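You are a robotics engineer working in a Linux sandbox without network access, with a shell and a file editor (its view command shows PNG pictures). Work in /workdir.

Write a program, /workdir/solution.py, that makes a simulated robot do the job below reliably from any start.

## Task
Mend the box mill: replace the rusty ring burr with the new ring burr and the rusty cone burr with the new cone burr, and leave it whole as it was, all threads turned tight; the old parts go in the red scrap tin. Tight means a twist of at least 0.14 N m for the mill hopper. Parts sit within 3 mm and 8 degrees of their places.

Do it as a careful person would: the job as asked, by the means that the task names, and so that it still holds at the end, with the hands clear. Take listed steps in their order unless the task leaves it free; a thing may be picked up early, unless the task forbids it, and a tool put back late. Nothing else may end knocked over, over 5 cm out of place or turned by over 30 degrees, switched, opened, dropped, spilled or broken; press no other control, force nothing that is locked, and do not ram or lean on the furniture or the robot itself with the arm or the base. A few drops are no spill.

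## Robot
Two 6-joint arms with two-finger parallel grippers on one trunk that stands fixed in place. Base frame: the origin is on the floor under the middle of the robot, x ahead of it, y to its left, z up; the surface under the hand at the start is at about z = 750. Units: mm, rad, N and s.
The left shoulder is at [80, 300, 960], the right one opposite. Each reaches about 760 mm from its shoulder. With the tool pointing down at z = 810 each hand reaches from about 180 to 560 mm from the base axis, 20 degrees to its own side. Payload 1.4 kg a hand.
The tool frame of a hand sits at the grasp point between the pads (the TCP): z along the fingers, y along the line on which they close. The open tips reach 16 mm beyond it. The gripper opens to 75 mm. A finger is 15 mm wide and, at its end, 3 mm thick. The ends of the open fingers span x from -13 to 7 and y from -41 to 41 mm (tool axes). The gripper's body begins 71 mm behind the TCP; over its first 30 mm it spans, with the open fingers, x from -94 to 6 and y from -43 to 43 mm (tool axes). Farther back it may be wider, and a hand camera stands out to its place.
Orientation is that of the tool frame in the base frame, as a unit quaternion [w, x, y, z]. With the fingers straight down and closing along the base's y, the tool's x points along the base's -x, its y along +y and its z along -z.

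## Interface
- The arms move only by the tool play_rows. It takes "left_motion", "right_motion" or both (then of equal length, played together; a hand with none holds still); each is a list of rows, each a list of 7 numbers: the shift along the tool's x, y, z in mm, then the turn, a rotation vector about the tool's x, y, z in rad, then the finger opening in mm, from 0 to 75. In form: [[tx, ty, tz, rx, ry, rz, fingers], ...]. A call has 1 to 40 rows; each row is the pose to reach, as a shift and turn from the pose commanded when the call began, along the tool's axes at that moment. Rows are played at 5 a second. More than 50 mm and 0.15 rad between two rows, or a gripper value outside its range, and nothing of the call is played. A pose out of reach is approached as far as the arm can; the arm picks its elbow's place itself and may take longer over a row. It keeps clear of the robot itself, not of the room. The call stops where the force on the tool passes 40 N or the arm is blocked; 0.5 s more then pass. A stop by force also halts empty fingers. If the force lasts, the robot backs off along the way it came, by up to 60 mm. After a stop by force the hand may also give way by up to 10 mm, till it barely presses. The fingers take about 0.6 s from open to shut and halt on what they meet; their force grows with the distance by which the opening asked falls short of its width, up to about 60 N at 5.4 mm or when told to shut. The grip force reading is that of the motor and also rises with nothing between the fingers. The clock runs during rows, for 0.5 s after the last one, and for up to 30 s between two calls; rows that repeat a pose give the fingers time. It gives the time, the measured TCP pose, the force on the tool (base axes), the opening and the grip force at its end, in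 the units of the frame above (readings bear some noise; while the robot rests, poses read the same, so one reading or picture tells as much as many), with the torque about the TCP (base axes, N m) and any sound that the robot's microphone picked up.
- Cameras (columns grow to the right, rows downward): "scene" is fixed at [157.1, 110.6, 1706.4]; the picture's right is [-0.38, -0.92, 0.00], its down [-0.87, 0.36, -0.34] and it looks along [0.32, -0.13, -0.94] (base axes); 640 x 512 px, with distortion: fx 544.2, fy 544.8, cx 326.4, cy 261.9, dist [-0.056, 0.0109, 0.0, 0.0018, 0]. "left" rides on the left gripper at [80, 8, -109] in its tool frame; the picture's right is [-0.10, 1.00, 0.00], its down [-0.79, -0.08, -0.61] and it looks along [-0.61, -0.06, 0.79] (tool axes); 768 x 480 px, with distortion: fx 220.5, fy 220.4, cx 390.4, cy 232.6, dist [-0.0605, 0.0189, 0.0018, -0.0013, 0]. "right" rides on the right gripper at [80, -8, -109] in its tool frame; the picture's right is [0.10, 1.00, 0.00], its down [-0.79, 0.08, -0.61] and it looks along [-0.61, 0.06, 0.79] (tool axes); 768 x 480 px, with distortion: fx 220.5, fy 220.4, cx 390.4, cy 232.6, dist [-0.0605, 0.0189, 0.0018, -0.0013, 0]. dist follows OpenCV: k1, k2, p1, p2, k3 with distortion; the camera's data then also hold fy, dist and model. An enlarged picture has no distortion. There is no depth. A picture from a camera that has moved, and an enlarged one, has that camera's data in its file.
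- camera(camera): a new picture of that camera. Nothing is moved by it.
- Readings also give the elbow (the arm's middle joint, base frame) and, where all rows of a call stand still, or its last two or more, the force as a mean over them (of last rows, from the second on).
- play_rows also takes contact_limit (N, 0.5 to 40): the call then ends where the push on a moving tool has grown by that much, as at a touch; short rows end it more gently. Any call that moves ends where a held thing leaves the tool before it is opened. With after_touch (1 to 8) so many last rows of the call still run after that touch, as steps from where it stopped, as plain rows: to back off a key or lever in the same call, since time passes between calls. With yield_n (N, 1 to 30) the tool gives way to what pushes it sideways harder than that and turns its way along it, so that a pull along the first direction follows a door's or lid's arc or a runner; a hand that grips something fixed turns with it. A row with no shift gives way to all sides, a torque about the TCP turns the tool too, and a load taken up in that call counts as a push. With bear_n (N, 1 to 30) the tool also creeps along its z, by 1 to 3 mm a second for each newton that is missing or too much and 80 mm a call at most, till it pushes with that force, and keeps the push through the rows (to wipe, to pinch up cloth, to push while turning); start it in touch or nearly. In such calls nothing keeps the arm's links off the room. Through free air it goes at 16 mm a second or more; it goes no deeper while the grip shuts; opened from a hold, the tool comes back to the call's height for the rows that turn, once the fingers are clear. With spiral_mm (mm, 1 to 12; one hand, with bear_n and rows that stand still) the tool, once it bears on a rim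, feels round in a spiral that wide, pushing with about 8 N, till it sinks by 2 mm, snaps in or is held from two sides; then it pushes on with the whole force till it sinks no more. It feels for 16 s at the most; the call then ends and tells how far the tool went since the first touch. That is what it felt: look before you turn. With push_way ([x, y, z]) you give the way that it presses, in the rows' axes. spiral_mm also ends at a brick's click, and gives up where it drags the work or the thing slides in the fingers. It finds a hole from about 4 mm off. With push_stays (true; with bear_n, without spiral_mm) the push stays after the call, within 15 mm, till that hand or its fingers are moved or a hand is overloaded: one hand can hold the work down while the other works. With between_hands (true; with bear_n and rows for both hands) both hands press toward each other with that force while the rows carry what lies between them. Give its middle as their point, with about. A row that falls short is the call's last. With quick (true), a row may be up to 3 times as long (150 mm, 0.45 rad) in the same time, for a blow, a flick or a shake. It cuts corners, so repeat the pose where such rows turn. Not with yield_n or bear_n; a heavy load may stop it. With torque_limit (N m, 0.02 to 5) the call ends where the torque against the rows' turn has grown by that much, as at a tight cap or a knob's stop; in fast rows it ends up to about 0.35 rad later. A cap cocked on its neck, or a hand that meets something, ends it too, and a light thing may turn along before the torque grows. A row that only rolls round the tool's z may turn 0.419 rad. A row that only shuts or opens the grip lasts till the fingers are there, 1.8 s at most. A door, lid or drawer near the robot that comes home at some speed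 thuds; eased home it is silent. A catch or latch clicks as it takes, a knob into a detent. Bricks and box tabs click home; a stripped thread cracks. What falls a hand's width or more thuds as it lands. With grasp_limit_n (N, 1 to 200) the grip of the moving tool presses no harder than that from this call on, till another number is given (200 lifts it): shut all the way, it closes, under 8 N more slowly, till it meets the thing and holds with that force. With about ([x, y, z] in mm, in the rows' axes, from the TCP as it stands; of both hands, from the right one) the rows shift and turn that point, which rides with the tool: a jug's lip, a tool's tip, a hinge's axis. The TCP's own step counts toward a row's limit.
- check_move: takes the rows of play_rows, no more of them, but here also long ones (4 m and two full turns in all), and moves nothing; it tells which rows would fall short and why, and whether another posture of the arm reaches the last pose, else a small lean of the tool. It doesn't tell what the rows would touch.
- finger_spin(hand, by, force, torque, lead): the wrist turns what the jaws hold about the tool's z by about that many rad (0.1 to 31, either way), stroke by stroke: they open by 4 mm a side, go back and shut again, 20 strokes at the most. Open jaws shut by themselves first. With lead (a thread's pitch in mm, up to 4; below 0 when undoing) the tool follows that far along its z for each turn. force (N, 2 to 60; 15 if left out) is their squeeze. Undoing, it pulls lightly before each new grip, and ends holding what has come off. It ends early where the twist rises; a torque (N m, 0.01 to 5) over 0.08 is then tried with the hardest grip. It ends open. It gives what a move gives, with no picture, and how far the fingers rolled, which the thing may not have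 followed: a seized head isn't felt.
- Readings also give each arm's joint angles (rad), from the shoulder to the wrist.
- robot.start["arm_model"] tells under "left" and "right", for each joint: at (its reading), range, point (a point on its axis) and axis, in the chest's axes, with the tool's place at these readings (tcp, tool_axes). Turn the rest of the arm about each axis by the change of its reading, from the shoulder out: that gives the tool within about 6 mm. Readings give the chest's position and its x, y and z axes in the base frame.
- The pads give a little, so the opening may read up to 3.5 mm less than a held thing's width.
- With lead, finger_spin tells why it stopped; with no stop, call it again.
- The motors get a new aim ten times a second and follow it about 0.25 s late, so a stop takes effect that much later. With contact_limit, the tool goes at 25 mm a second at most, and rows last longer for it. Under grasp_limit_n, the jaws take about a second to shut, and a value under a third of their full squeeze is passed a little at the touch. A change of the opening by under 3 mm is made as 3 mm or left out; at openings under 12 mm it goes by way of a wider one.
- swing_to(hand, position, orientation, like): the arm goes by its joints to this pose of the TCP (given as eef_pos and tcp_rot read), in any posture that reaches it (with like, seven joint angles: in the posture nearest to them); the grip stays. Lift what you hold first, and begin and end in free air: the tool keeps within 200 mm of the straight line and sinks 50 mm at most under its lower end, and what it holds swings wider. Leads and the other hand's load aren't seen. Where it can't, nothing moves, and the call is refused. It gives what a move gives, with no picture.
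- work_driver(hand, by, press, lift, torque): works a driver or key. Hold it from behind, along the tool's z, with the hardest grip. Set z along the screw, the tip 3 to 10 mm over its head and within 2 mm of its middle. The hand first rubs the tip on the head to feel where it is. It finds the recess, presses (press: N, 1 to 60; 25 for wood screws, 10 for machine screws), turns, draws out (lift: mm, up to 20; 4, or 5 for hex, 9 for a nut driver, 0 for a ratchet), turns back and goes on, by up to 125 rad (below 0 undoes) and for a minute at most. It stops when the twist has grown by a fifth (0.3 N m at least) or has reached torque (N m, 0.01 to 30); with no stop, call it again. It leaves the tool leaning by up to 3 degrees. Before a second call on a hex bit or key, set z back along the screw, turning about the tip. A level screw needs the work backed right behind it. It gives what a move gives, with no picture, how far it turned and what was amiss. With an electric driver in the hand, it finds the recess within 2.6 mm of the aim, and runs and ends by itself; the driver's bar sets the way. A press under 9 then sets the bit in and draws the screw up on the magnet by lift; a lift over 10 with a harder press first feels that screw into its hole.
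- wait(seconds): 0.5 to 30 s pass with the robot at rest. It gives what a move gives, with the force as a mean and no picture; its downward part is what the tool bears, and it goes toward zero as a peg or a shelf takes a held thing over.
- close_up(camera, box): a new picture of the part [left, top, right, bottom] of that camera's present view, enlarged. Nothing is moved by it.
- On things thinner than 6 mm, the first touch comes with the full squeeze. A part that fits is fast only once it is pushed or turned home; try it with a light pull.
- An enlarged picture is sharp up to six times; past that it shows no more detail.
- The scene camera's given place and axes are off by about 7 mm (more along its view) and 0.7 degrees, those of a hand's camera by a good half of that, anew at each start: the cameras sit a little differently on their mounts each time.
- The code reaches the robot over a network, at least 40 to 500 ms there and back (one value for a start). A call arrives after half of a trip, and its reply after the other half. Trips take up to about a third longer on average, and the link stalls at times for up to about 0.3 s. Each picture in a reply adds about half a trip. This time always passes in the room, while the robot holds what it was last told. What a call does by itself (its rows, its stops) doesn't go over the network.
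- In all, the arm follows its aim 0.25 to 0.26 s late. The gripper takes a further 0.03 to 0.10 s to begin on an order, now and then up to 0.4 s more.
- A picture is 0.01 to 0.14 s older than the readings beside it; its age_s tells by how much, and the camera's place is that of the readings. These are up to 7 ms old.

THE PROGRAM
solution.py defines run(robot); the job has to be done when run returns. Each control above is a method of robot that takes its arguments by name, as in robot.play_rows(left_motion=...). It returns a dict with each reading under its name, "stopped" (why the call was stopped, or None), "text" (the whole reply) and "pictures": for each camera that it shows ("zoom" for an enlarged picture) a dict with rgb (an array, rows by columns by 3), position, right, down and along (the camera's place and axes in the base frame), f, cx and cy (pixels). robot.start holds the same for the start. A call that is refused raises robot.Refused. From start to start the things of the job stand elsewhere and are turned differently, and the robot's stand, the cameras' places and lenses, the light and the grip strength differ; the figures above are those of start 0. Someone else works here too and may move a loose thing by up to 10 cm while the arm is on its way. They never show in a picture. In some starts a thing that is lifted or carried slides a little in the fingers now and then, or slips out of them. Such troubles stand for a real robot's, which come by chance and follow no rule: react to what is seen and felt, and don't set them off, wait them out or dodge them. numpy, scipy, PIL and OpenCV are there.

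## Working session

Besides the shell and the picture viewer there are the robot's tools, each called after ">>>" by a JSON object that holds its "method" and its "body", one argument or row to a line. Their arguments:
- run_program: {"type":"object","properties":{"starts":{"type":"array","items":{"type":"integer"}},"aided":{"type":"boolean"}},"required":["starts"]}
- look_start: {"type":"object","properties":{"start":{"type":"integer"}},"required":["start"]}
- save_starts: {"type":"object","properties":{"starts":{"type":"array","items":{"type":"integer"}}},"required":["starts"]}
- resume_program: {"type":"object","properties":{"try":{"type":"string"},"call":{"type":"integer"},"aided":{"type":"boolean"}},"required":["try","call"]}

Start 0 reads:
time_s: 0.0
left_eef_pos: [396.9, 300.5, 883.7]
left_tcp_rot: [-0.003, 0.0, 1.0, -0.002]
left_contact_force: [0.2, -0.3, -0.3]
left_torque: [-0.01, 0.0, 0.02]
left_grip_width: 75.0
left_grasp_force: 0.1
left_joint angles: [-0.003, 0.473, 0.0, 1.625, 1.051, 1.567, -0.003]
left_elbow: [200.1, 300.1, 1195.0]
right_eef_pos: [398.4, -298.9, 883.5]
right_tcp_rot: [0.0, 0.0, 1.0, 0.006]
right_contact_force: [-0.4, 0.2, -0.8]
right_torque: [-0.01, 0.01, 0.0]
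right_grip_width: 75.0
right_grasp_force: 0.0
right_joint angles: [-0.002, 0.473, 0.0, 1.623, 1.044, 1.559, -0.003]
right_elbow: [200.1, -299.9, 1195.1]
chest position: [0.1, -0.2, 960.0]
chest axes: [[1.0, 0.0, 0.0], [0.0, 1.0, 0.0], [0.0, 0.0, 1.0]]
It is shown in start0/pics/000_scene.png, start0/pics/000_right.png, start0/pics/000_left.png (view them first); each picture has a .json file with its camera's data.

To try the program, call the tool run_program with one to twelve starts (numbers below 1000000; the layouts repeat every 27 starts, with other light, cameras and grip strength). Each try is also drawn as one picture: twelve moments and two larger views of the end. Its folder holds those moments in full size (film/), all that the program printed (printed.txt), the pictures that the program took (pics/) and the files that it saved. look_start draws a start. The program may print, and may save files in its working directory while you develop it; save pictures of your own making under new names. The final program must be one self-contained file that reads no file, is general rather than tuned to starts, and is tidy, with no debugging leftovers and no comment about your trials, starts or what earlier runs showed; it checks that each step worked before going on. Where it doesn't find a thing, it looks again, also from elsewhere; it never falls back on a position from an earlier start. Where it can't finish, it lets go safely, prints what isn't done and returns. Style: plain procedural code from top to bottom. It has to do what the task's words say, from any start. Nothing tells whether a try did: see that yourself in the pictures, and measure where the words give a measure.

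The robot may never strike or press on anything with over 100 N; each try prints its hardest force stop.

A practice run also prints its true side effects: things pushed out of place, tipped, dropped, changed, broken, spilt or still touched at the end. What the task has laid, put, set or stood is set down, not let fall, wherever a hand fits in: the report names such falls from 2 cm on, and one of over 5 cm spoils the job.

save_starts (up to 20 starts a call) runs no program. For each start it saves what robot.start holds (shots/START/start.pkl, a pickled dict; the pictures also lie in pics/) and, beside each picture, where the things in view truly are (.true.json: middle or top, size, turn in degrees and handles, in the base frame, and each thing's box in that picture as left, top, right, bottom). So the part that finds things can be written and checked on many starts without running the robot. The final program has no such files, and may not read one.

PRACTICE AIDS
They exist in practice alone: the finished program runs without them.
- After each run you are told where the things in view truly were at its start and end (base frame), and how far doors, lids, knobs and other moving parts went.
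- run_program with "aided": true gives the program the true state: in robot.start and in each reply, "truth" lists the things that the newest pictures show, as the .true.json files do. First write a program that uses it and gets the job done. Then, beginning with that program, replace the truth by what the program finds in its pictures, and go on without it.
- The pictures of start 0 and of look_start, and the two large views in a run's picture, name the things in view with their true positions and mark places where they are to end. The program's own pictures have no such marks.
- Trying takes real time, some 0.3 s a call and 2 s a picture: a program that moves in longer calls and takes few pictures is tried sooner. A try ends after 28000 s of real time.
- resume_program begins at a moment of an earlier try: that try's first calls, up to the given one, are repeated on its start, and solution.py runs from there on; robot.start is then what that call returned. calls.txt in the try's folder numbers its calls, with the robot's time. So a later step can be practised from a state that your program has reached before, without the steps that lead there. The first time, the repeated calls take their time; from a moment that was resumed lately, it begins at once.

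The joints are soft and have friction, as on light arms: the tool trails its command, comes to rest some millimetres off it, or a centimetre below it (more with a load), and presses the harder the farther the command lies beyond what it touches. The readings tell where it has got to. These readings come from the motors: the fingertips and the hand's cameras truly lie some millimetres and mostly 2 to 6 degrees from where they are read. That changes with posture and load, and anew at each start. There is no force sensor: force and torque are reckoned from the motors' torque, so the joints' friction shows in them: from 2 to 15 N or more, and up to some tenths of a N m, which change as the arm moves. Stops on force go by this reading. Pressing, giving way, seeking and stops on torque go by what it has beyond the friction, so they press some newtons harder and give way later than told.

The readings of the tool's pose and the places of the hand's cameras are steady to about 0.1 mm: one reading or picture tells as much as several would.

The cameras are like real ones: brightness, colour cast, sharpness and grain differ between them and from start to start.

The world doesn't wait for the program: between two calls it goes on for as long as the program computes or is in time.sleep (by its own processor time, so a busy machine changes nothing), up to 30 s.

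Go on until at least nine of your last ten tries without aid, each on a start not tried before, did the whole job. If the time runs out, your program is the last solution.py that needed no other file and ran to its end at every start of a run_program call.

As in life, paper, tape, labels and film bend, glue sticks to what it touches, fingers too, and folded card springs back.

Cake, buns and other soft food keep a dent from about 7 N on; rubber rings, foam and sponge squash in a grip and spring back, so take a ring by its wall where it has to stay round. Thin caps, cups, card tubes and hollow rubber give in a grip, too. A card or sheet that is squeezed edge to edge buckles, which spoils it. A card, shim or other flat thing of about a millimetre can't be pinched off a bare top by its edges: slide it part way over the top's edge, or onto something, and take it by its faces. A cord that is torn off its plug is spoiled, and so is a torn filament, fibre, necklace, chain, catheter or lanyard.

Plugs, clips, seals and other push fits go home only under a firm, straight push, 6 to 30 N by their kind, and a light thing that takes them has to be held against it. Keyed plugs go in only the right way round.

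```bash
cd /workdir; ls -laR . | head -50; for f in start0/pics/*.json; do echo $f; cat $f; echo; done; nproc; free -g; python3 -c "import sys,cv2,scipy,numpy;print(sys.version,cv2.__version__,scipy.__version__,numpy.__version__)"; pip list 2>/dev/null
```

```text
.:
total 16
drwxr-xr-x  4 agent agent 4096 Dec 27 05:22 .
drwxr-xr-x 22 root  root  4096 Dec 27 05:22 ..
drwxr-xr-x  2 agent agent 4096 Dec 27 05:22 pics
drwxr-xr-x  3 agent agent 4096 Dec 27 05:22 start0

./pics:
total 8
drwxr-xr-x 2 agent agent 4096 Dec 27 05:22 .
drwxr-xr-x 4 agent agent 4096 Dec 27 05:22 ..

./start0:
total 12
drwxr-xr-x 3 agent agent 4096 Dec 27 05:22 .
drwxr-xr-x 4 agent agent 4096 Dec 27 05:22 ..
drwxr-xr-x 2 agent agent 4096 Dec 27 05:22 pics

./start0/pics:
total 1436
drwxr-xr-x 2 agent agent   4096 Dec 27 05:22 .
drwxr-xr-x 3 agent agent   4096 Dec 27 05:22 ..
-rw-r--r-- 1 agent agent    275 Jan  1  1970 000_left.json
-rw-r--r-- 1 agent agent 498193 Jan  1  1970 000_left.png
-rw-r--r-- 1 agent agent    274 Jan  1  1970 000_right.json
-rw-r--r-- 1 agent agent 428313 Jan  1  1970 000_right.png
-rw-r--r-- 1 agent agent    270 Jan  1  1970 000_scene.json
-rw-r--r-- 1 agent agent 516489 Jan  1  1970 000_scene.png
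start0/pics/000_left.json
{"position": [317.7, 309.0, 992.5], "right": [0.096, 0.9954, -0.0036], "down": [0.7916, -0.0741, 0.6065], "along": [0.6034, -0.0611, -0.7951], "f": 220.5, "cx": 390.4, "cy": 232.6, "fy": 220.4, "dist": [-0.0605, 0.0189, 0.0018, -0.0013, 0], "model": "radial", "age_s": 0.032}
start0/pics/000_right.json
{"position": [320.3, -308.1, 992.2], "right": [-0.0993, 0.995, 0.0137], "down": [0.7875, 0.0702, 0.6123], "along": [0.6083, 0.0716, -0.7905], "f": 220.5, "cx": 390.4, "cy": 232.6, "fy": 220.4, "dist": [-0.0605, 0.0189, 0.0018, -0.0013, 0], "model": "radial", "age_s": 0.044}
start0/pics/000_scene.json
{"position": [157.1, 110.6, 1706.4], "right": [-0.3835, -0.9235, 0.0], "down": [-0.8671, 0.3601, -0.3441], "along": [0.3178, -0.132, -0.9389], "f": 544.2, "cx": 326.4, "cy": 261.9, "fy": 544.8, "dist": [-0.056, 0.0109, 0.0, 0.0018, 0], "model": "radial", "age_s": 0.072}
2
               total        used        free      shared  buff/cache   available
Mem:               3           0           3           0           0           3
Swap:              0           0           0
3.13.15 (main, Aug  5 2026, 12:25:43) [GCC 15.3.0] 4.12.0 1.16.1 2.3.5
```

View /workdir/start0/pics/000_scene.png

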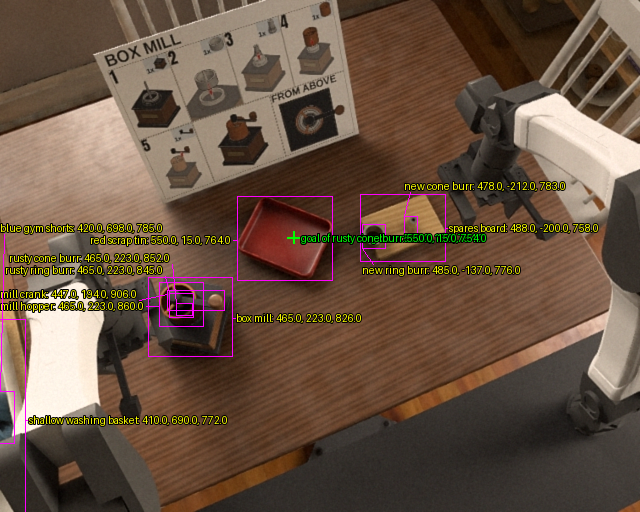

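View /workdir/start0/pics/000_right.png

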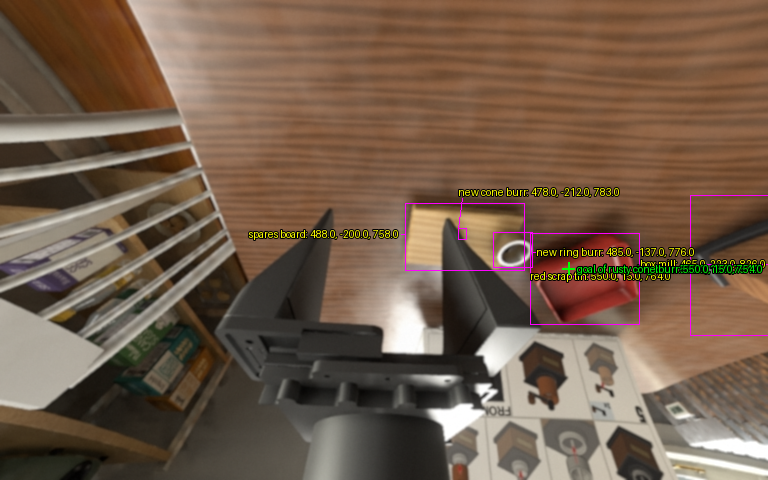

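View /workdir/start0/pics/000_left.png

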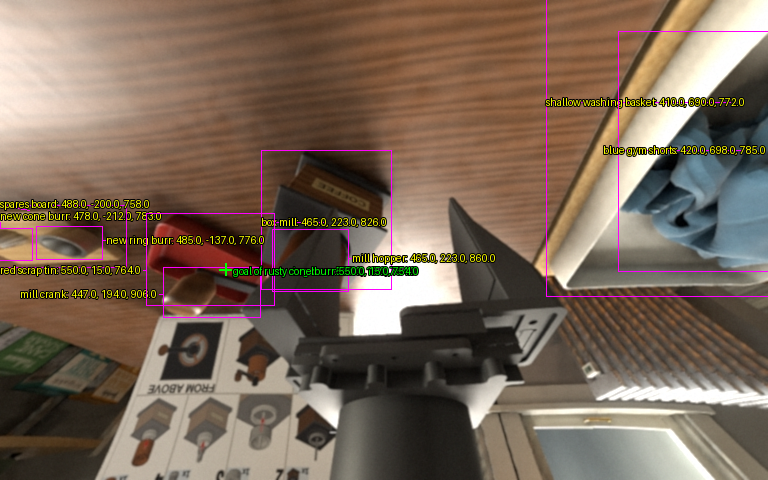

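>>> {"method": "save_starts", "body": {
  "starts": [0,1,2,3,4,5,6,7,8,9,10,11,12,13,14,15,16,17,18,19]
}}

```text
shots/0: start.pkl, pics/000_scene.true.json, pics/000_right.true.json, pics/000_left.true.json
shots/1: start.pkl, pics/000_scene.true.json, pics/000_right.true.json, pics/000_left.true.json
shots/2: start.pkl, pics/000_scene.true.json, pics/000_right.true.json, pics/000_left.true.json
shots/3: start.pkl, pics/000_scene.true.json, pics/000_right.true.json, pics/000_left.true.json
shots/4: start.pkl, pics/000_scene.true.json, pics/000_right.true.json, pics/000_left.true.json
start 5: the simulator could not run this start; take another
shots/6: start.pkl, pics/000_scene.true.json, pics/000_right.true.json, pics/000_left.true.json
shots/7: start.pkl, pics/000_scene.true.json, pics/000_right.true.json, pics/000_left.true.json
shots/8: start.pkl, pics/000_scene.true.json, pics/000_right.true.json, pics/000_left.true.json
shots/9: start.pkl, pics/000_scene.true.json, pics/000_right.true.json, pics/000_left.true.json
shots/10: start.pkl, pics/000_scene.true.json, pics/000_right.true.json, pics/000_left.true.json
shots/11: start.pkl, pics/000_scene.true.json, pics/000_right.true.json, pics/000_left.true.json
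shots/12: start.pkl, pics/000_scene.true.json, pics/000_right.true.json, pics/000_left.true.json
shots/13: start.pkl, pics/000_scene.true.json, pics/000_right.true.json, pics/000_left.true.json
shots/14: start.pkl, pics/000_scene.true.json, pics/000_right.true.json, pics/000_left.true.json
shots/15: start.pkl, pics/000_scene.true.json, pics/000_right.true.json, pics/000_left.true.json
shots/16: start.pkl, pics/000_scene.true.json, pics/000_right.true.json, pics/000_left.true.json
shots/17: start.pkl, pics/000_scene.true.json, pics/000_right.true.json, pics/000_left.true.json
shots/18: start.pkl, pics/000_scene.true.json, pics/000_right.true.json, pics/000_left.true.json
shots/19: start.pkl, pics/000_scene.true.json, pics/000_right.true.json, pics/000_left.true.json
```

```bash
cd /workdir; ls -R shots | head -30; ls pics | head; cat shots/0/*scene*.true.json shots/0/pics/*scene*.true.json
```

```text
shots:
0
1
10
11
12
13
14
15
16
17
18
19
2
3
4
6
7
8
9

shots/0:
pics
start.pkl

shots/0/pics:
000_left.json
000_left.png
000_left.true.json
000_right.json
{"time_s": 0.0, "things": [{"name": "box mill", "centre": [465.0, 223.0, 826.0], "size": [110.0, 110.0, 152.0], "yaw": -122.0, "tilt": 0, "foot_top_z": [750.0, 902.0], "box": [148, 277, 232, 356]}, {"name": "new ring burr", "centre": [485.0, -137.0, 776.0], "size": [42.0, 42.0, 20.0], "yaw": 26.0, "tilt": 0, "foot_top_z": [766.0, 786.0], "box": [362, 224, 385, 248]}, {"name": "new cone burr", "centre": [478.0, -212.0, 783.0], "size": [22.0, 22.0, 34.0], "yaw": -171.0, "tilt": 0, "foot_top_z": [766.0, 800.0], "box": [404, 216, 417, 233]}, {"name": "mill hopper", "centre": [465.0, 223.0, 860.0], "size": [58.0, 58.0, 50.0], "yaw": -122.0, "tilt": 0, "foot_top_z": [835.0, 885.0], "box": [159, 282, 203, 326]}, {"name": "mill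 crank", "centre": [447.0, 194.0, 906.0], "size": [89.0, 22.0, 30.0], "yaw": -122.0, "tilt": 0, "foot_top_z": [891.0, 921.0], "box": [167, 290, 224, 310]}, {"name": "rusty ring burr", "centre": [465.0, 223.0, 845.0], "size": [42.0, 42.0, 20.0], "yaw": -122.0, "tilt": 0, "foot_top_z": [835.0, 855.0], "box": [169, 293, 193, 317]}, {"name": "rusty cone burr", "centre": [465.0, 223.0, 852.0], "size": [22.0, 22.0, 34.0], "yaw": -122.0, "tilt": 0, "foot_top_z": [835.0, 869.0], "box": [176, 303, 192, 315]}, {"name": "red scrap tin", "top": [550.0, 15.0, 754.0], "size": [138.0, 108.0], "yaw": 44.0}, {"name": "spares board", "centre": [488.0, -200.0, 758.0], "size": [140.0, 90.0, 16.0], "yaw": -90.0, "tilt": 0, "foot_top_z": [750.0, 766.0], "box": [360, 194, 445, 261]}, {"name": "red scrap tin", "centre": [550.0, 15.0, 764.0], "size": [150.0, 120.0, 28.0], "yaw": 44.0, "tilt": 0, "foot_top_z": [750.0, 778.0], "box": [237, 196, 332, 280]}, {"name": "shallow washing basket", "centre": [410.0, 690.0, 772.0], "size": [385.0, 280.0, 45.0], "yaw": 0.0, "tilt": 0, "foot_top_z": [750.0, 795.0], "box": [-6, 319, 25, 526]}, {"name": "blue gym shorts", "centre": [420.0, 698.0, 785.0], "corners": [[568.0, 817.0, 764.0], [250.0, 757.0, 768.0], [240.0, 678.0, 781.0], [467.0, 572.0, 761.0]], "top_z": 856.0, "own_corners": [[451.0, 741.0, 755.0], [353.0, 721.0, 755.0], [354.0, 759.0, 774.0], [430.0, 808.0, 756.0]], "lies_open": 0.21, "neck": [334.0, 696.0, 807.0], "box": [-5, 391, 14, 443]}]}cat: 'shots/0/*scene*.true.json': No such file or directory
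```

```bash
cd /workdir; cat > t1.py <<'E'
import pickle,json,numpy as np
from PIL import Image
d=pickle.load(open('shots/0/start.pkl','rb'))
for k,v in d.items():
    if k=='pictures':
        for c,p in v.items(): print(c,{a:(b if a!='rgb' else b.shape) for a,b in p.items()})
    else: print(k,repr(v)[:3000])
import glob,os
ims=[]
for s in sorted(map(int,os.listdir('shots'))):
    t=json.load(open(f'shots/{s}/pics/000_scene.true.json'))
    print(s,[(x['name'],x.get('centre'),x.get('size'),x.get('yaw')) for x in t['things'] if 'centre' in x and x['name'] not in('rusty ring burr','rusty cone burr')])
    ims.append(pickle.load(open(f'shots/{s}/start.pkl','rb'))['pictures']['scene']['rgb'])
for j in range(0,len(ims),6):
    g=ims[j:j+6]
    while len(g)<6:g.append(g[0]*0)
    Image.fromarray(np.vstack([np.hstack(g[:3]),np.hstack(g[3:])])).save(f'm{j//6}.png')
im=Image.fromarray(d['pictures']['scene']['rgb']).crop((80,0,380,210)).resize((1500,1050),Image.LANCZOS).save('sheet.png')
E
python3 t1.py
```

```text
stopped None
text 'time_s: 0.0\nleft_eef_pos: [396.9, 300.5, 883.7]\nleft_tcp_rot: [-0.003, 0.0, 1.0, -0.002]\nleft_contact_force: [0.2, -0.3, -0.3]\nleft_torque: [-0.01, 0.0, 0.02]\nleft_grip_width: 75.0\nleft_grasp_force: 0.1\nleft_joint angles: [-0.003, 0.473, 0.0, 1.625, 1.051, 1.567, -0.003]\nleft_elbow: [200.1, 300.1, 1195.0]\nright_eef_pos: [398.4, -298.9, 883.5]\nright_tcp_rot: [0.0, 0.0, 1.0, 0.006]\nright_contact_force: [-0.4, 0.2, -0.8]\nright_torque: [-0.01, 0.01, 0.0]\nright_grip_width: 75.0\nright_grasp_force: 0.0\nright_joint angles: [-0.002, 0.473, 0.0, 1.623, 1.044, 1.559, -0.003]\nright_elbow: [200.1, -299.9, 1195.1]\nchest position: [0.1, -0.2, 960.0]\nchest axes: [[1.0, 0.0, 0.0], [0.0, 1.0, 0.0], [0.0, 0.0, 1.0]]'
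time_s 0.0
left_eef_pos [396.9, 300.5, 883.7]
left_tcp_rot [-0.003, 0.0, 1.0, -0.002]
left_contact_force [0.2, -0.3, -0.3]
left_torque [-0.01, 0.0, 0.02]
left_grip_width 75.0
left_grasp_force 0.1
left_joint angles [-0.003, 0.473, 0.0, 1.625, 1.051, 1.567, -0.003]
left_elbow [200.1, 300.1, 1195.0]
right_eef_pos [398.4, -298.9, 883.5]
right_tcp_rot [0.0, 0.0, 1.0, 0.006]
right_contact_force [-0.4, 0.2, -0.8]
right_torque [-0.01, 0.01, 0.0]
right_grip_width 75.0
right_grasp_force 0.0
right_joint angles [-0.002, 0.473, 0.0, 1.623, 1.044, 1.559, -0.003]
right_elbow [200.1, -299.9, 1195.1]
chest position [0.1, -0.2, 960.0]
chest axes [[1.0, 0.0, 0.0], [0.0, 1.0, 0.0], [0.0, 0.0, 1.0]]
scene {'position': array([ 157.1,  110.6, 1706.4]), 'right': array([-0.3835, -0.9235,  0.    ]), 'down': array([-0.8671,  0.3601, -0.3441]), 'along': array([ 0.3178, -0.132 , -0.9389]), 'f': 544.2, 'cx': 326.4, 'cy': 261.9, 'fy': 544.8, 'dist': array([-0.056 ,  0.0109,  0.    ,  0.0018,  0.    ]), 'model': 'radial', 'age_s': 0.072, 'rgb': (512, 640, 3)}
right {'position': array([ 320.3, -308.1,  992.2]), 'right': array([-0.0993,  0.995 ,  0.0137]), 'down': array([0.7875, 0.0702, 0.6123]), 'along': array([ 0.6083,  0.0716, -0.7905]), 'f': 220.5, 'cx': 390.4, 'cy': 232.6, 'fy': 220.4, 'dist': array([-0.0605,  0.0189,  0.0018, -0.0013,  0.    ]), 'model': 'radial', 'age_s': 0.044, 'rgb': (480, 768, 3)}
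left {'position': array([317.7, 309. , 992.5]), 'right': array([ 0.096 ,  0.9954, -0.0036]), 'down': array([ 0.7916, -0.0741,  0.6065]), 'along': array([ 0.6034, -0.0611, -0.7951]), 'f': 220.5, 'cx': 390.4, 'cy': 232.6, 'fy': 220.4, 'dist': array([-0.0605,  0.0189,  0.0018, -0.0013,  0.    ]), 'model': 'radial', 'age_s': 0.032, 'rgb': (480, 768, 3)}
arm_model {'left': {'at': [-0.00332, 0.47368, 0.0, 1.62455, 1.04982, 1.56661, -0.00262], 'range': [[-2.58309, 3.01942], [-1.53589, 2.05949], [0.0, 0.0], [0.03491, 3.05433], [-1.53589, 1.53589], [0.03491, 3.10669], [-2.05949, 2.05949]], 'point': [[60.0, 300.0, -40.9], [80.0, 300.0, 0.0], [80.0, 300.0, 0.0], [200.4, 300.4, 234.9], [442.3, 301.2, 163.5], [481.3, 301.4, 89.2], [441.6, 301.1, 54.2]], 'axis': [[0.0, 0.0, -1.0], [-0.0033, 1.0, 0.0], [0.0, 0.0, 0.0], [-0.0033, 1.0, 0.0], [-0.0033, 1.0, 0.0], [1.0, 0.0033, -0.0065], [0.0064, 0.0042, 1.0]], 'slides': [False, False, False, False, False, False, False], 'tcp': [396.8, 300.5, -76.5], 'tool_axes': [[-1.0, -0.0006, 0.0064], [-0.0007, 1.0, -0.0042], [-0.0064, -0.0042, -1.0]]}, 'right': {'at': [-0.00209, 0.47386, 0.0, 1.62385, 1.04406, 1.5584, -0.00279], 'range': [[-2.58309, 3.01942], [-1.53589, 2.05949], [0.0, 0.0], [0.03491, 3.05433], [-1.53589, 1.53589], [0.03491, 3.10669], [-2.05949, 2.05949]], 'point': [[60.0, -300.0, -40.9], [80.0, -300.0, 0.0], [80.0, -300.0, 0.0], [200.5, -300.3, 234.9], [442.4, -300.7, 163.6], [481.9, -300.8, 89.6], [442.4, -300.3, 54.3]], 'axis': [[0.0, 0.0, 1.0], [0.002, 1.0, 0.0], [0.0, 0.0, 0.0], [0.002, 1.0, 0.0], [0.002, 1.0, 0.0], [-1.0, 0.002, 0.0001], [-0.0001, 0.0124, -0.9999]], 'slides': [False, False, False, False, False, False, False], 'tcp': [398.4, -298.7, -76.7], 'tool_axes': [[-1.0, -0.0008, 0.0001], [-0.0008, 0.9999, 0.0124], [-0.0001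, 0.0124, -0.9999]]}}
0 [('box mill', [465.0, 223.0, 826.0], [110.0, 110.0, 152.0], -122.0), ('new ring burr', [485.0, -137.0, 776.0], [42.0, 42.0, 20.0], 26.0), ('new cone burr', [478.0, -212.0, 783.0], [22.0, 22.0, 34.0], -171.0), ('mill hopper', [465.0, 223.0, 860.0], [58.0, 58.0, 50.0], -122.0), ('mill crank', [447.0, 194.0, 906.0], [89.0, 22.0, 30.0], -122.0), ('spares board', [488.0, -200.0, 758.0], [140.0, 90.0, 16.0], -90.0), ('red scrap tin', [550.0, 15.0, 764.0], [150.0, 120.0, 28.0], 44.0), ('shallow washing basket', [410.0, 690.0, 772.0], [385.0, 280.0, 45.0], 0.0), ('blue gym shorts', [420.0, 698.0, 785.0], None, None)]
1 [('box mill', [482.0, 287.0, 826.0], [110.0, 110.0, 152.0], -77.0), ('new ring burr', [514.0, -95.0, 776.0], [42.0, 42.0, 20.0], 161.0), ('new cone burr', [446.0, -210.0, 783.0], [22.0, 22.0, 34.0], -4.0), ('mill hopper', [482.0, 287.0, 860.0], [58.0, 58.0, 50.0], -77.0), ('mill crank', [490.0, 253.0, 906.0], [89.0, 22.0, 30.0], -77.0), ('spares board', [488.0, -150.0, 758.0], [140.0, 90.0, 16.0], -90.0), ('blue gym shorts', [420.0, 748.0, 785.0], None, None), ('shallow washing basket', [410.0, 740.0, 772.0], [385.0, 280.0, 45.0], 0.0), ('red scrap tin', [489.0, 39.0, 764.0], [150.0, 120.0, 28.0], -172.0)]
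2 [('box mill', [522.0, 373.0, 826.0], [110.0, 110.0, 152.0], -119.0), ('new ring burr', [481.0, -149.0, 770.0], [42.0, 42.0, 20.0], -141.0), ('new cone burr', [555.0, -71.0, 783.0], [22.0, 22.0, 34.0], -87.0), ('mill hopper', [522.0, 373.0, 860.0], [58.0, 58.0, 50.0], -119.0), ('mill crank', [506.0, 343.0, 906.0], [89.0, 22.0, 30.0], -119.0), ('spares board', [538.0, -100.0, 758.0], [140.0, 90.0, 16.0], -90.0), ('shallow washing basket', [460.0, 790.0, 772.0], [385.0, 280.0, 45.0], 0.0), ('blue gym shorts', [470.0, 798.0, 785.0], None, None)]
3 [('box mill', [549.0, 174.0, 826.0], [110.0, 110.0, 152.0], -145.0), ('new ring burr', [516.0, -193.0, 776.0], [42.0, 42.0, 20.0], 178.0), ('new cone burr', [454.0, -273.0, 783.0], [22.0, 22.0, 34.0], -63.0), ('mill hopper', [549.0, 174.0, 860.0], [58.0, 58.0, 50.0], -145.0), ('mill crank', [521.0, 154.0, 906.0], [89.0, 22.0, 30.0], -145.0), ('spares board', [488.0, -250.0, 758.0], [140.0, 90.0, 16.0], -90.0), ('red scrap tin', [442.0, -61.0, 764.0], [150.0, 120.0, 28.0], 54.0), ('shallow washing basket', [410.0, 640.0, 772.0], [385.0, 280.0, 45.0], 0.0), ('blue gym shorts', [420.0, 648.0, 785.0], None, None)]
4 [('box mill', [416.0, -60.0, 826.0], [110.0, 110.0, 152.0], -176.0), ('new ring burr', [218.0, -479.0, 771.0], [42.0, 42.0, 20.0], -102.0), ('new cone burr', [116.0, -486.0, 783.0], [22.0, 22.0, 34.0], 33.0), ('mill hopper', [416.0, -60.0, 860.0], [58.0, 58.0, 50.0], -176.0), ('mill crank', [381.0, -62.0, 906.0], [89.0, 22.0, 30.0], -176.0), ('red scrap tin', [303.0, -266.0, 764.0], [150.0, 120.0, 28.0], -166.0), ('box mill leaflet', [537.0, -537.0, 883.0], [420.0, 193.0, 265.0], -135.0), ('spares board', [168.0, -451.0, 758.0], [140.0, 90.0, 16.0], -135.0), ('shallow washing basket', [742.0, 233.0, 772.0], [385.0, 280.0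, 45.0], -45.0), ('blue gym shorts', [755.0, 232.0, 785.0], None, None)]
6 [('box mill', [456.0, 351.0, 826.0], [110.0, 110.0, 152.0], -76.0), ('new ring burr', [447.0, -158.0, 776.0], [42.0, 42.0, 20.0], -126.0), ('new cone burr', [566.0, -107.0, 759.0], [22.0, 22.0, 34.0], 107.0), ('mill hopper', [456.0, 351.0, 860.0], [58.0, 58.0, 50.0], -76.0), ('mill crank', [465.0, 317.0, 906.0], [89.0, 22.0, 30.0], -76.0), ('spares board', [488.0, -150.0, 758.0], [140.0, 90.0, 16.0], -90.0), ('shallow washing basket', [410.0, 740.0, 772.0], [385.0, 280.0, 45.0], 0.0), ('blue gym shorts', [420.0, 748.0, 785.0], None, None), ('red scrap tin', [482.0, 36.0, 764.0], [150.0, 120.0, 28.0], 113.0)]
7 [('box mill', [443.0, 236.0, 826.0], [110.0, 110.0, 152.0], -76.0), ('new ring burr', [472.0, -187.0, 776.0], [42.0, 42.0, 20.0], -5.0), ('new cone burr', [452.0, -133.0, 783.0], [22.0, 22.0, 34.0], -4.0), ('mill hopper', [443.0, 236.0, 860.0], [58.0, 58.0, 50.0], -76.0), ('mill crank', [452.0, 203.0, 906.0], [89.0, 22.0, 30.0], -76.0), ('spares board', [488.0, -200.0, 758.0], [140.0, 90.0, 16.0], -90.0), ('red scrap tin', [456.0, -26.0, 764.0], [150.0, 120.0, 28.0], 165.0), ('shallow washing basket', [410.0, 690.0, 772.0], [385.0, 280.0, 45.0], 0.0), ('blue gym shorts', [420.0, 698.0, 785.0], None, None)]
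8 [('box mill', [479.0, -53.0, 826.0], [110.0, 110.0, 152.0], -128.0), ('new ring burr', [385.0, -405.0, 770.0], [42.0, 42.0, 20.0], -141.0), ('new cone burr', [284.0, -429.0, 783.0], [22.0, 22.0, 34.0], -98.0), ('mill hopper', [479.0, -53.0, 860.0], [58.0, 58.0, 50.0], -128.0), ('mill crank', [458.0, -80.0, 906.0], [89.0, 22.0, 30.0], -128.0), ('spares board', [310.0, -380.0, 758.0], [140.0, 90.0, 16.0], -135.0), ('red scrap tin', [542.0, -258.0, 764.0], [150.0, 120.0, 28.0], 6.0), ('box mill leaflet', [679.0, -466.0, 883.0], [420.0, 193.0, 265.0], -135.0)]
9 [('box mill', [431.0, 229.0, 826.0], [110.0, 110.0, 152.0], -53.0), ('new ring burr', [480.0, -145.0, 776.0], [42.0, 42.0, 20.0], 44.0), ('new cone burr', [452.0, -226.0, 783.0], [22.0, 22.0, 34.0], -103.0), ('mill hopper', [431.0, 229.0, 860.0], [58.0, 58.0, 50.0], -53.0), ('mill crank', [451.0, 201.0, 906.0], [89.0, 22.0, 30.0], -53.0), ('spares board', [438.0, -200.0, 758.0], [140.0, 90.0, 16.0], -90.0), ('red scrap tin', [468.0, 2.0, 764.0], [150.0, 120.0, 28.0], 37.0), ('shallow washing basket', [360.0, 690.0, 772.0], [385.0, 280.0, 45.0], 0.0), ('blue gym shorts', [370.0, 698.0, 785.0], None, None)]
10 [('box mill', [487.0, 251.0, 826.0], [110.0, 110.0, 152.0], -78.0), ('new ring burr', [484.0, -140.0, 770.0], [42.0, 42.0, 20.0], -171.0), ('new cone burr', [505.0, -267.0, 783.0], [22.0, 22.0, 34.0], 96.0), ('mill hopper', [487.0, 251.0, 860.0], [58.0, 58.0, 50.0], -78.0), ('mill crank', [494.0, 217.0, 906.0], [89.0, 22.0, 30.0], -78.0), ('spares board', [538.0, -200.0, 758.0], [140.0, 90.0, 16.0], -90.0), ('red scrap tin', [621.0, -3.0, 764.0], [150.0, 120.0, 28.0], -97.0), ('shallow washing basket', [460.0, 690.0, 772.0], [385.0, 280.0, 45.0], 0.0), ('blue gym shorts', [470.0, 698.0, 785.0], None, None)]
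11 [('box mill', [453.0, 400.0, 826.0], [110.0, 110.0, 152.0], -135.0), ('new ring burr', [475.0, -180.0, 771.0], [42.0, 42.0, 20.0], -71.0), ('new cone burr', [567.0, -42.0, 759.0], [22.0, 22.0, 34.0], 76.0), ('mill hopper', [453.0, 400.0, 860.0], [58.0, 58.0, 50.0], -135.0), ('mill crank', [428.0, 375.0, 906.0], [89.0, 22.0, 30.0], -135.0), ('spares board', [488.0, -100.0, 758.0], [140.0, 90.0, 16.0], -90.0), ('shallow washing basket', [410.0, 790.0, 772.0], [385.0, 280.0, 45.0], 0.0), ('blue gym shorts', [420.0, 798.0, 785.0], None, None), ('red scrap tin', [499.0, 91.0, 764.0], [150.0, 120.0, 28.0], 172.0)]
12 [('box mill', [485.0, 191.0, 826.0], [110.0, 110.0, 152.0], -68.0), ('new ring burr', [457.0, -222.0, 776.0], [42.0, 42.0, 20.0], -42.0), ('new cone burr', [488.0, -285.0, 783.0], [22.0, 22.0, 34.0], 0.0), ('mill hopper', [485.0, 191.0, 860.0], [58.0, 58.0, 50.0], -68.0), ('mill crank', [498.0, 159.0, 906.0], [89.0, 22.0, 30.0], -68.0), ('spares board', [488.0, -250.0, 758.0], [140.0, 90.0, 16.0], -90.0), ('red scrap tin', [484.0, -16.0, 764.0], [150.0, 120.0, 28.0], 36.0), ('shallow washing basket', [410.0, 640.0, 772.0], [385.0, 280.0, 45.0], 0.0), ('blue gym shorts', [420.0, 648.0, 785.0], None, None)]
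13 [('box mill', [384.0, 156.0, 826.0], [110.0, 110.0, 152.0], -42.0), ('new ring burr', [528.0, -192.0, 776.0], [42.0, 42.0, 20.0], 10.0), ('new cone burr', [475.0, -300.0, 759.0], [22.0, 22.0, 34.0], 157.0), ('mill hopper', [384.0, 156.0, 860.0], [58.0, 58.0, 50.0], -42.0), ('mill crank', [410.0, 133.0, 906.0], [89.0, 22.0, 30.0], -42.0), ('spares board', [488.0, -200.0, 758.0], [140.0, 90.0, 16.0], -90.0), ('red scrap tin', [477.0, -25.0, 764.0], [150.0, 120.0, 28.0], -5.0), ('shallow washing basket', [410.0, 690.0, 772.0], [385.0, 280.0, 45.0], 0.0), ('blue gym shorts', [420.0, 698.0, 785.0], None, None)]
14 [('box mill', [512.0, 204.0, 826.0], [110.0, 110.0, 152.0], -64.0), ('new ring burr', [529.0, -302.0, 776.0], [42.0, 42.0, 20.0], -19.0), ('new cone burr', [407.0, -188.0, 759.0], [22.0, 22.0, 34.0], -76.0), ('mill hopper', [512.0, 204.0, 860.0], [58.0, 58.0, 50.0], -64.0), ('mill crank', [528.0, 173.0, 906.0], [89.0, 22.0, 30.0], -64.0), ('spares board', [488.0, -250.0, 758.0], [140.0, 90.0, 16.0], -90.0), ('shallow washing basket', [410.0, 640.0, 772.0], [385.0, 280.0, 45.0], 0.0), ('red scrap tin', [561.0, -1.0, 764.0], [150.0, 120.0, 28.0], -39.0), ('blue gym shorts', [420.0, 648.0, 785.0], None, None)]
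15 [('box mill', [444.0, 193.0, 826.0], [110.0, 110.0, 152.0], -92.0), ('new ring burr', [497.0, -218.0, 771.0], [42.0, 42.0, 20.0], -112.0), ('new cone burr', [502.0, -45.0, 759.0], [22.0, 22.0, 34.0], 19.0), ('mill hopper', [444.0, 193.0, 860.0], [58.0, 58.0, 50.0], -92.0), ('mill crank', [442.0, 159.0, 906.0], [89.0, 22.0, 30.0], -92.0), ('spares board', [538.0, -150.0, 758.0], [140.0, 90.0, 16.0], -90.0), ('red scrap tin', [613.0, 92.0, 764.0], [150.0, 120.0, 28.0], 50.0)]
16 [('box mill', [454.0, 183.0, 826.0], [110.0, 110.0, 152.0], -97.0), ('new ring burr', [445.0, -215.0, 776.0], [42.0, 42.0, 20.0], -165.0), ('new cone burr', [411.0, -276.0, 759.0], [22.0, 22.0, 34.0], -107.0), ('mill hopper', [454.0, 183.0, 860.0], [58.0, 58.0, 50.0], -97.0), ('mill crank', [449.0, 149.0, 906.0], [89.0, 22.0, 30.0], -97.0), ('spares board', [488.0, -250.0, 758.0], [140.0, 90.0, 16.0], -90.0), ('red scrap tin', [550.0, -51.0, 764.0], [150.0, 120.0, 28.0], -48.0), ('shallow washing basket', [410.0, 640.0, 772.0], [385.0, 280.0, 45.0], 0.0), ('blue gym shorts', [420.0, 648.0, 785.0], None, None)]
17 [('box mill', [496.0, 222.0, 826.0], [110.0, 110.0, 152.0], -135.0), ('new ring burr', [516.0, -121.0, 771.0], [42.0, 42.0, 20.0], -39.0), ('new cone burr', [507.0, -269.0, 783.0], [22.0, 22.0, 34.0], 71.0), ('mill hopper', [496.0, 222.0, 860.0], [58.0, 58.0, 50.0], -135.0), ('mill crank', [472.0, 197.0, 906.0], [89.0, 22.0, 30.0], -135.0), ('spares board', [538.0, -200.0, 758.0], [140.0, 90.0, 16.0], -90.0), ('red scrap tin', [499.0, 17.0, 764.0], [150.0, 120.0, 28.0], 19.0), ('shallow washing basket', [460.0, 690.0, 772.0], [385.0, 280.0, 45.0], 0.0), ('blue gym shorts', [470.0, 698.0, 785.0], None, None)]
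18 [('box mill', [403.0, 236.0, 826.0], [110.0, 110.0, 152.0], -117.0), ('new ring burr', [508.0, -148.0, 776.0], [42.0, 42.0, 20.0], 130.0), ('new cone burr', [417.0, -107.0, 759.0], [22.0, 22.0, 34.0], -112.0), ('mill hopper', [403.0, 236.0, 860.0], [58.0, 58.0, 50.0], -117.0), ('mill crank', [388.0, 205.0, 906.0], [89.0, 22.0, 30.0], -117.0), ('spares board', [488.0, -150.0, 758.0], [140.0, 90.0, 16.0], -90.0), ('red scrap tin', [468.0, 44.0, 764.0], [150.0, 120.0, 28.0], -180.0)]
19 [('box mill', [478.0, 259.0, 826.0], [110.0, 110.0, 152.0], -127.0), ('new ring burr', [539.0, -190.0, 770.0], [42.0, 42.0, 20.0], 174.0), ('new cone burr', [453.0, -290.0, 783.0], [22.0, 22.0, 34.0], -51.0), ('mill hopper', [478.0, 259.0, 860.0], [58.0, 58.0, 50.0], -127.0), ('mill crank', [457.0, 231.0, 906.0], [89.0, 22.0, 30.0], -127.0), ('spares board', [488.0, -250.0, 758.0], [140.0, 90.0, 16.0], -90.0), ('blue gym shorts', [420.0, 648.0, 785.0], None, None), ('shallow washing basket', [410.0, 640.0, 772.0], [385.0, 280.0, 45.0], 0.0), ('red scrap tin', [467.0, -70.0, 764.0], [150.0, 120.0, 28.0], 81.0)]
```

View /workdir/sheet.png

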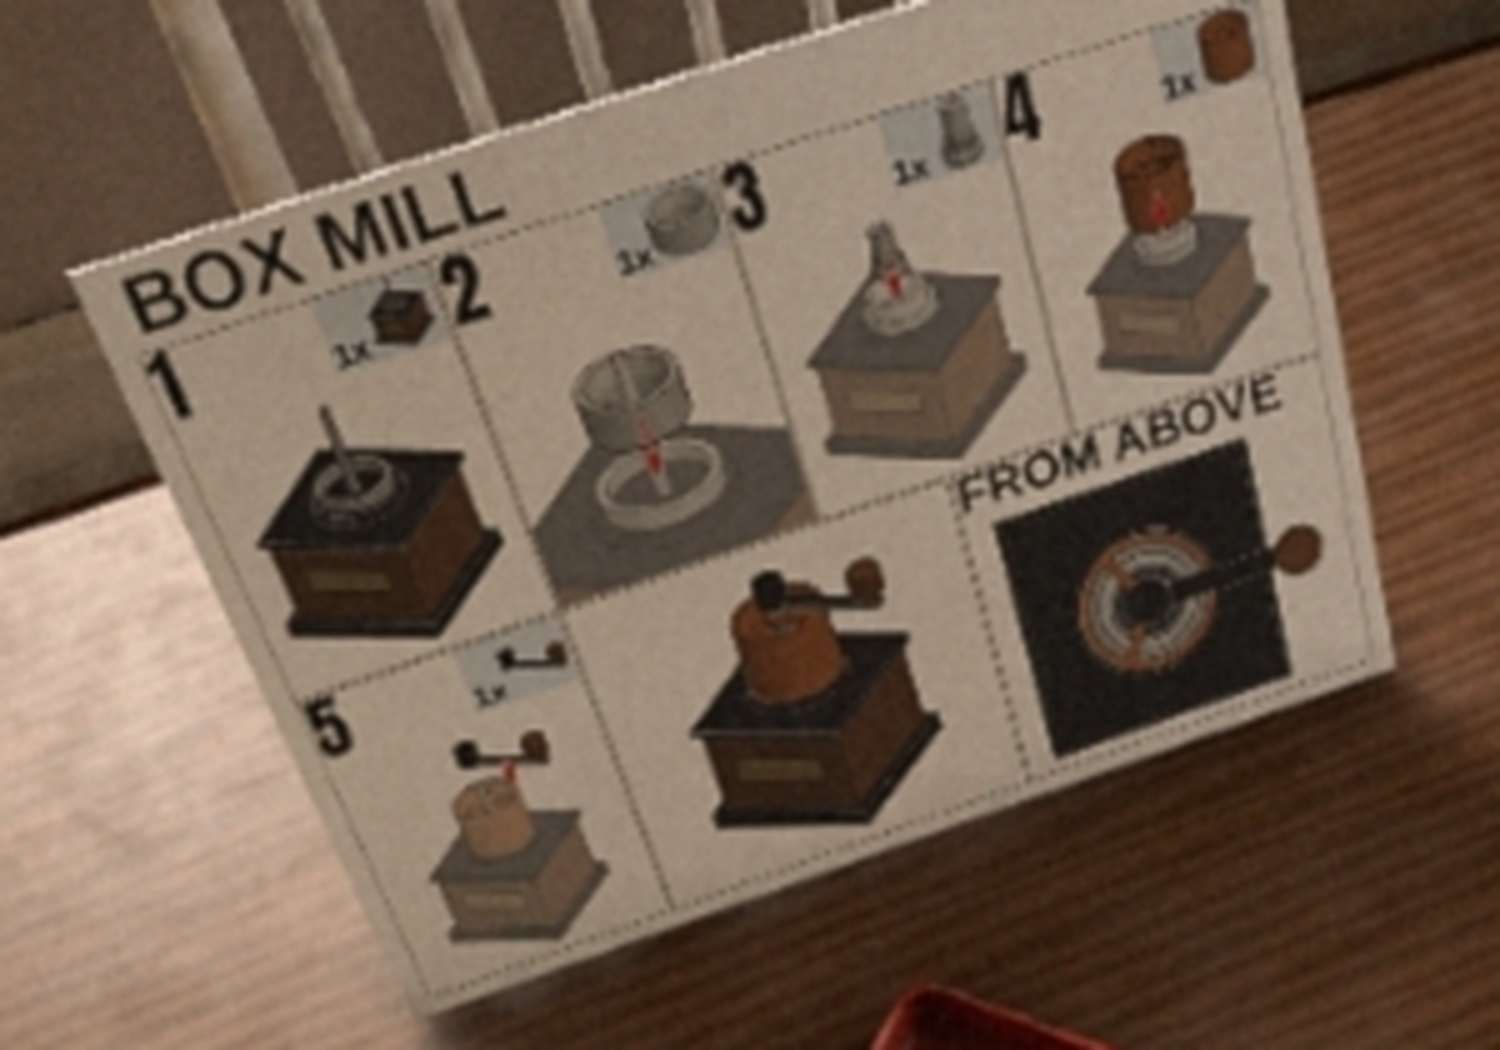

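View /workdir/m0.png

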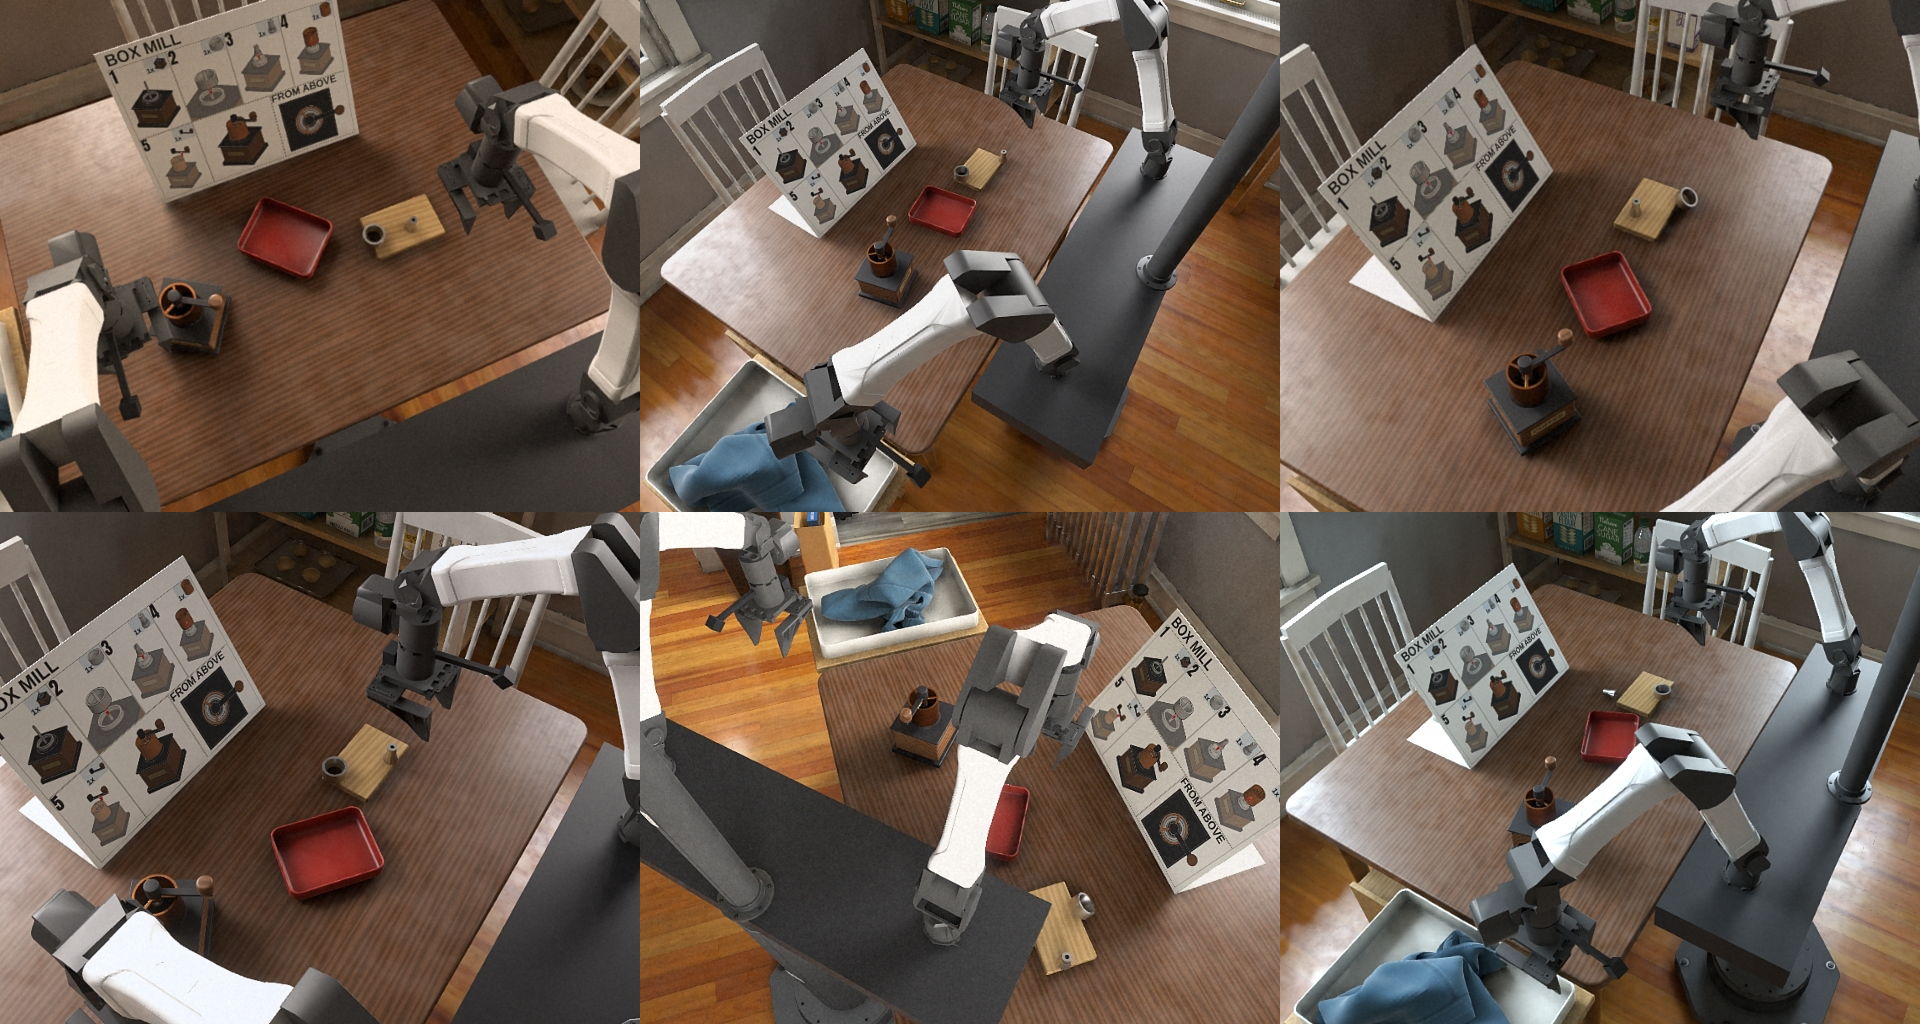

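>>> {"method": "save_starts", "body": {
  "starts": [20,21,22,23,24,25,26,27,28,29,30,31,32,33,34,35,59]
}}

```text
shots/20: start.pkl, pics/000_scene.true.json, pics/000_right.true.json, pics/000_left.true.json
shots/21: start.pkl, pics/000_scene.true.json, pics/000_right.true.json, pics/000_left.true.json
shots/22: start.pkl, pics/000_scene.true.json, pics/000_right.true.json, pics/000_left.true.json
shots/23: start.pkl, pics/000_scene.true.json, pics/000_right.true.json, pics/000_left.true.json
shots/24: start.pkl, pics/000_scene.true.json, pics/000_right.true.json, pics/000_left.true.json
shots/25: start.pkl, pics/000_scene.true.json, pics/000_right.true.json, pics/000_left.true.json
shots/26: start.pkl, pics/000_scene.true.json, pics/000_right.true.json, pics/000_left.true.json
shots/27: start.pkl, pics/000_scene.true.json, pics/000_right.true.json, pics/000_left.true.json
shots/28: start.pkl, pics/000_scene.true.json, pics/000_right.true.json, pics/000_left.true.json
shots/29: start.pkl, pics/000_scene.true.json, pics/000_right.true.json, pics/000_left.true.json
shots/30: start.pkl, pics/000_scene.true.json, pics/000_right.true.json, pics/000_left.true.json
shots/31: start.pkl, pics/000_scene.true.json, pics/000_right.true.json, pics/000_left.true.json
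shots/32: start.pkl, pics/000_scene.true.json, pics/000_right.true.json, pics/000_left.true.json
shots/33: start.pkl, pics/000_scene.true.json, pics/000_right.true.json, pics/000_left.true.json
shots/34: start.pkl, pics/000_scene.true.json, pics/000_right.true.json, pics/000_left.true.json
shots/35: start.pkl, pics/000_scene.true.json, pics/000_right.true.json, pics/000_left.true.json
shots/59: start.pkl, pics/000_scene.true.json, pics/000_right.true.json, pics/000_left.true.json
```

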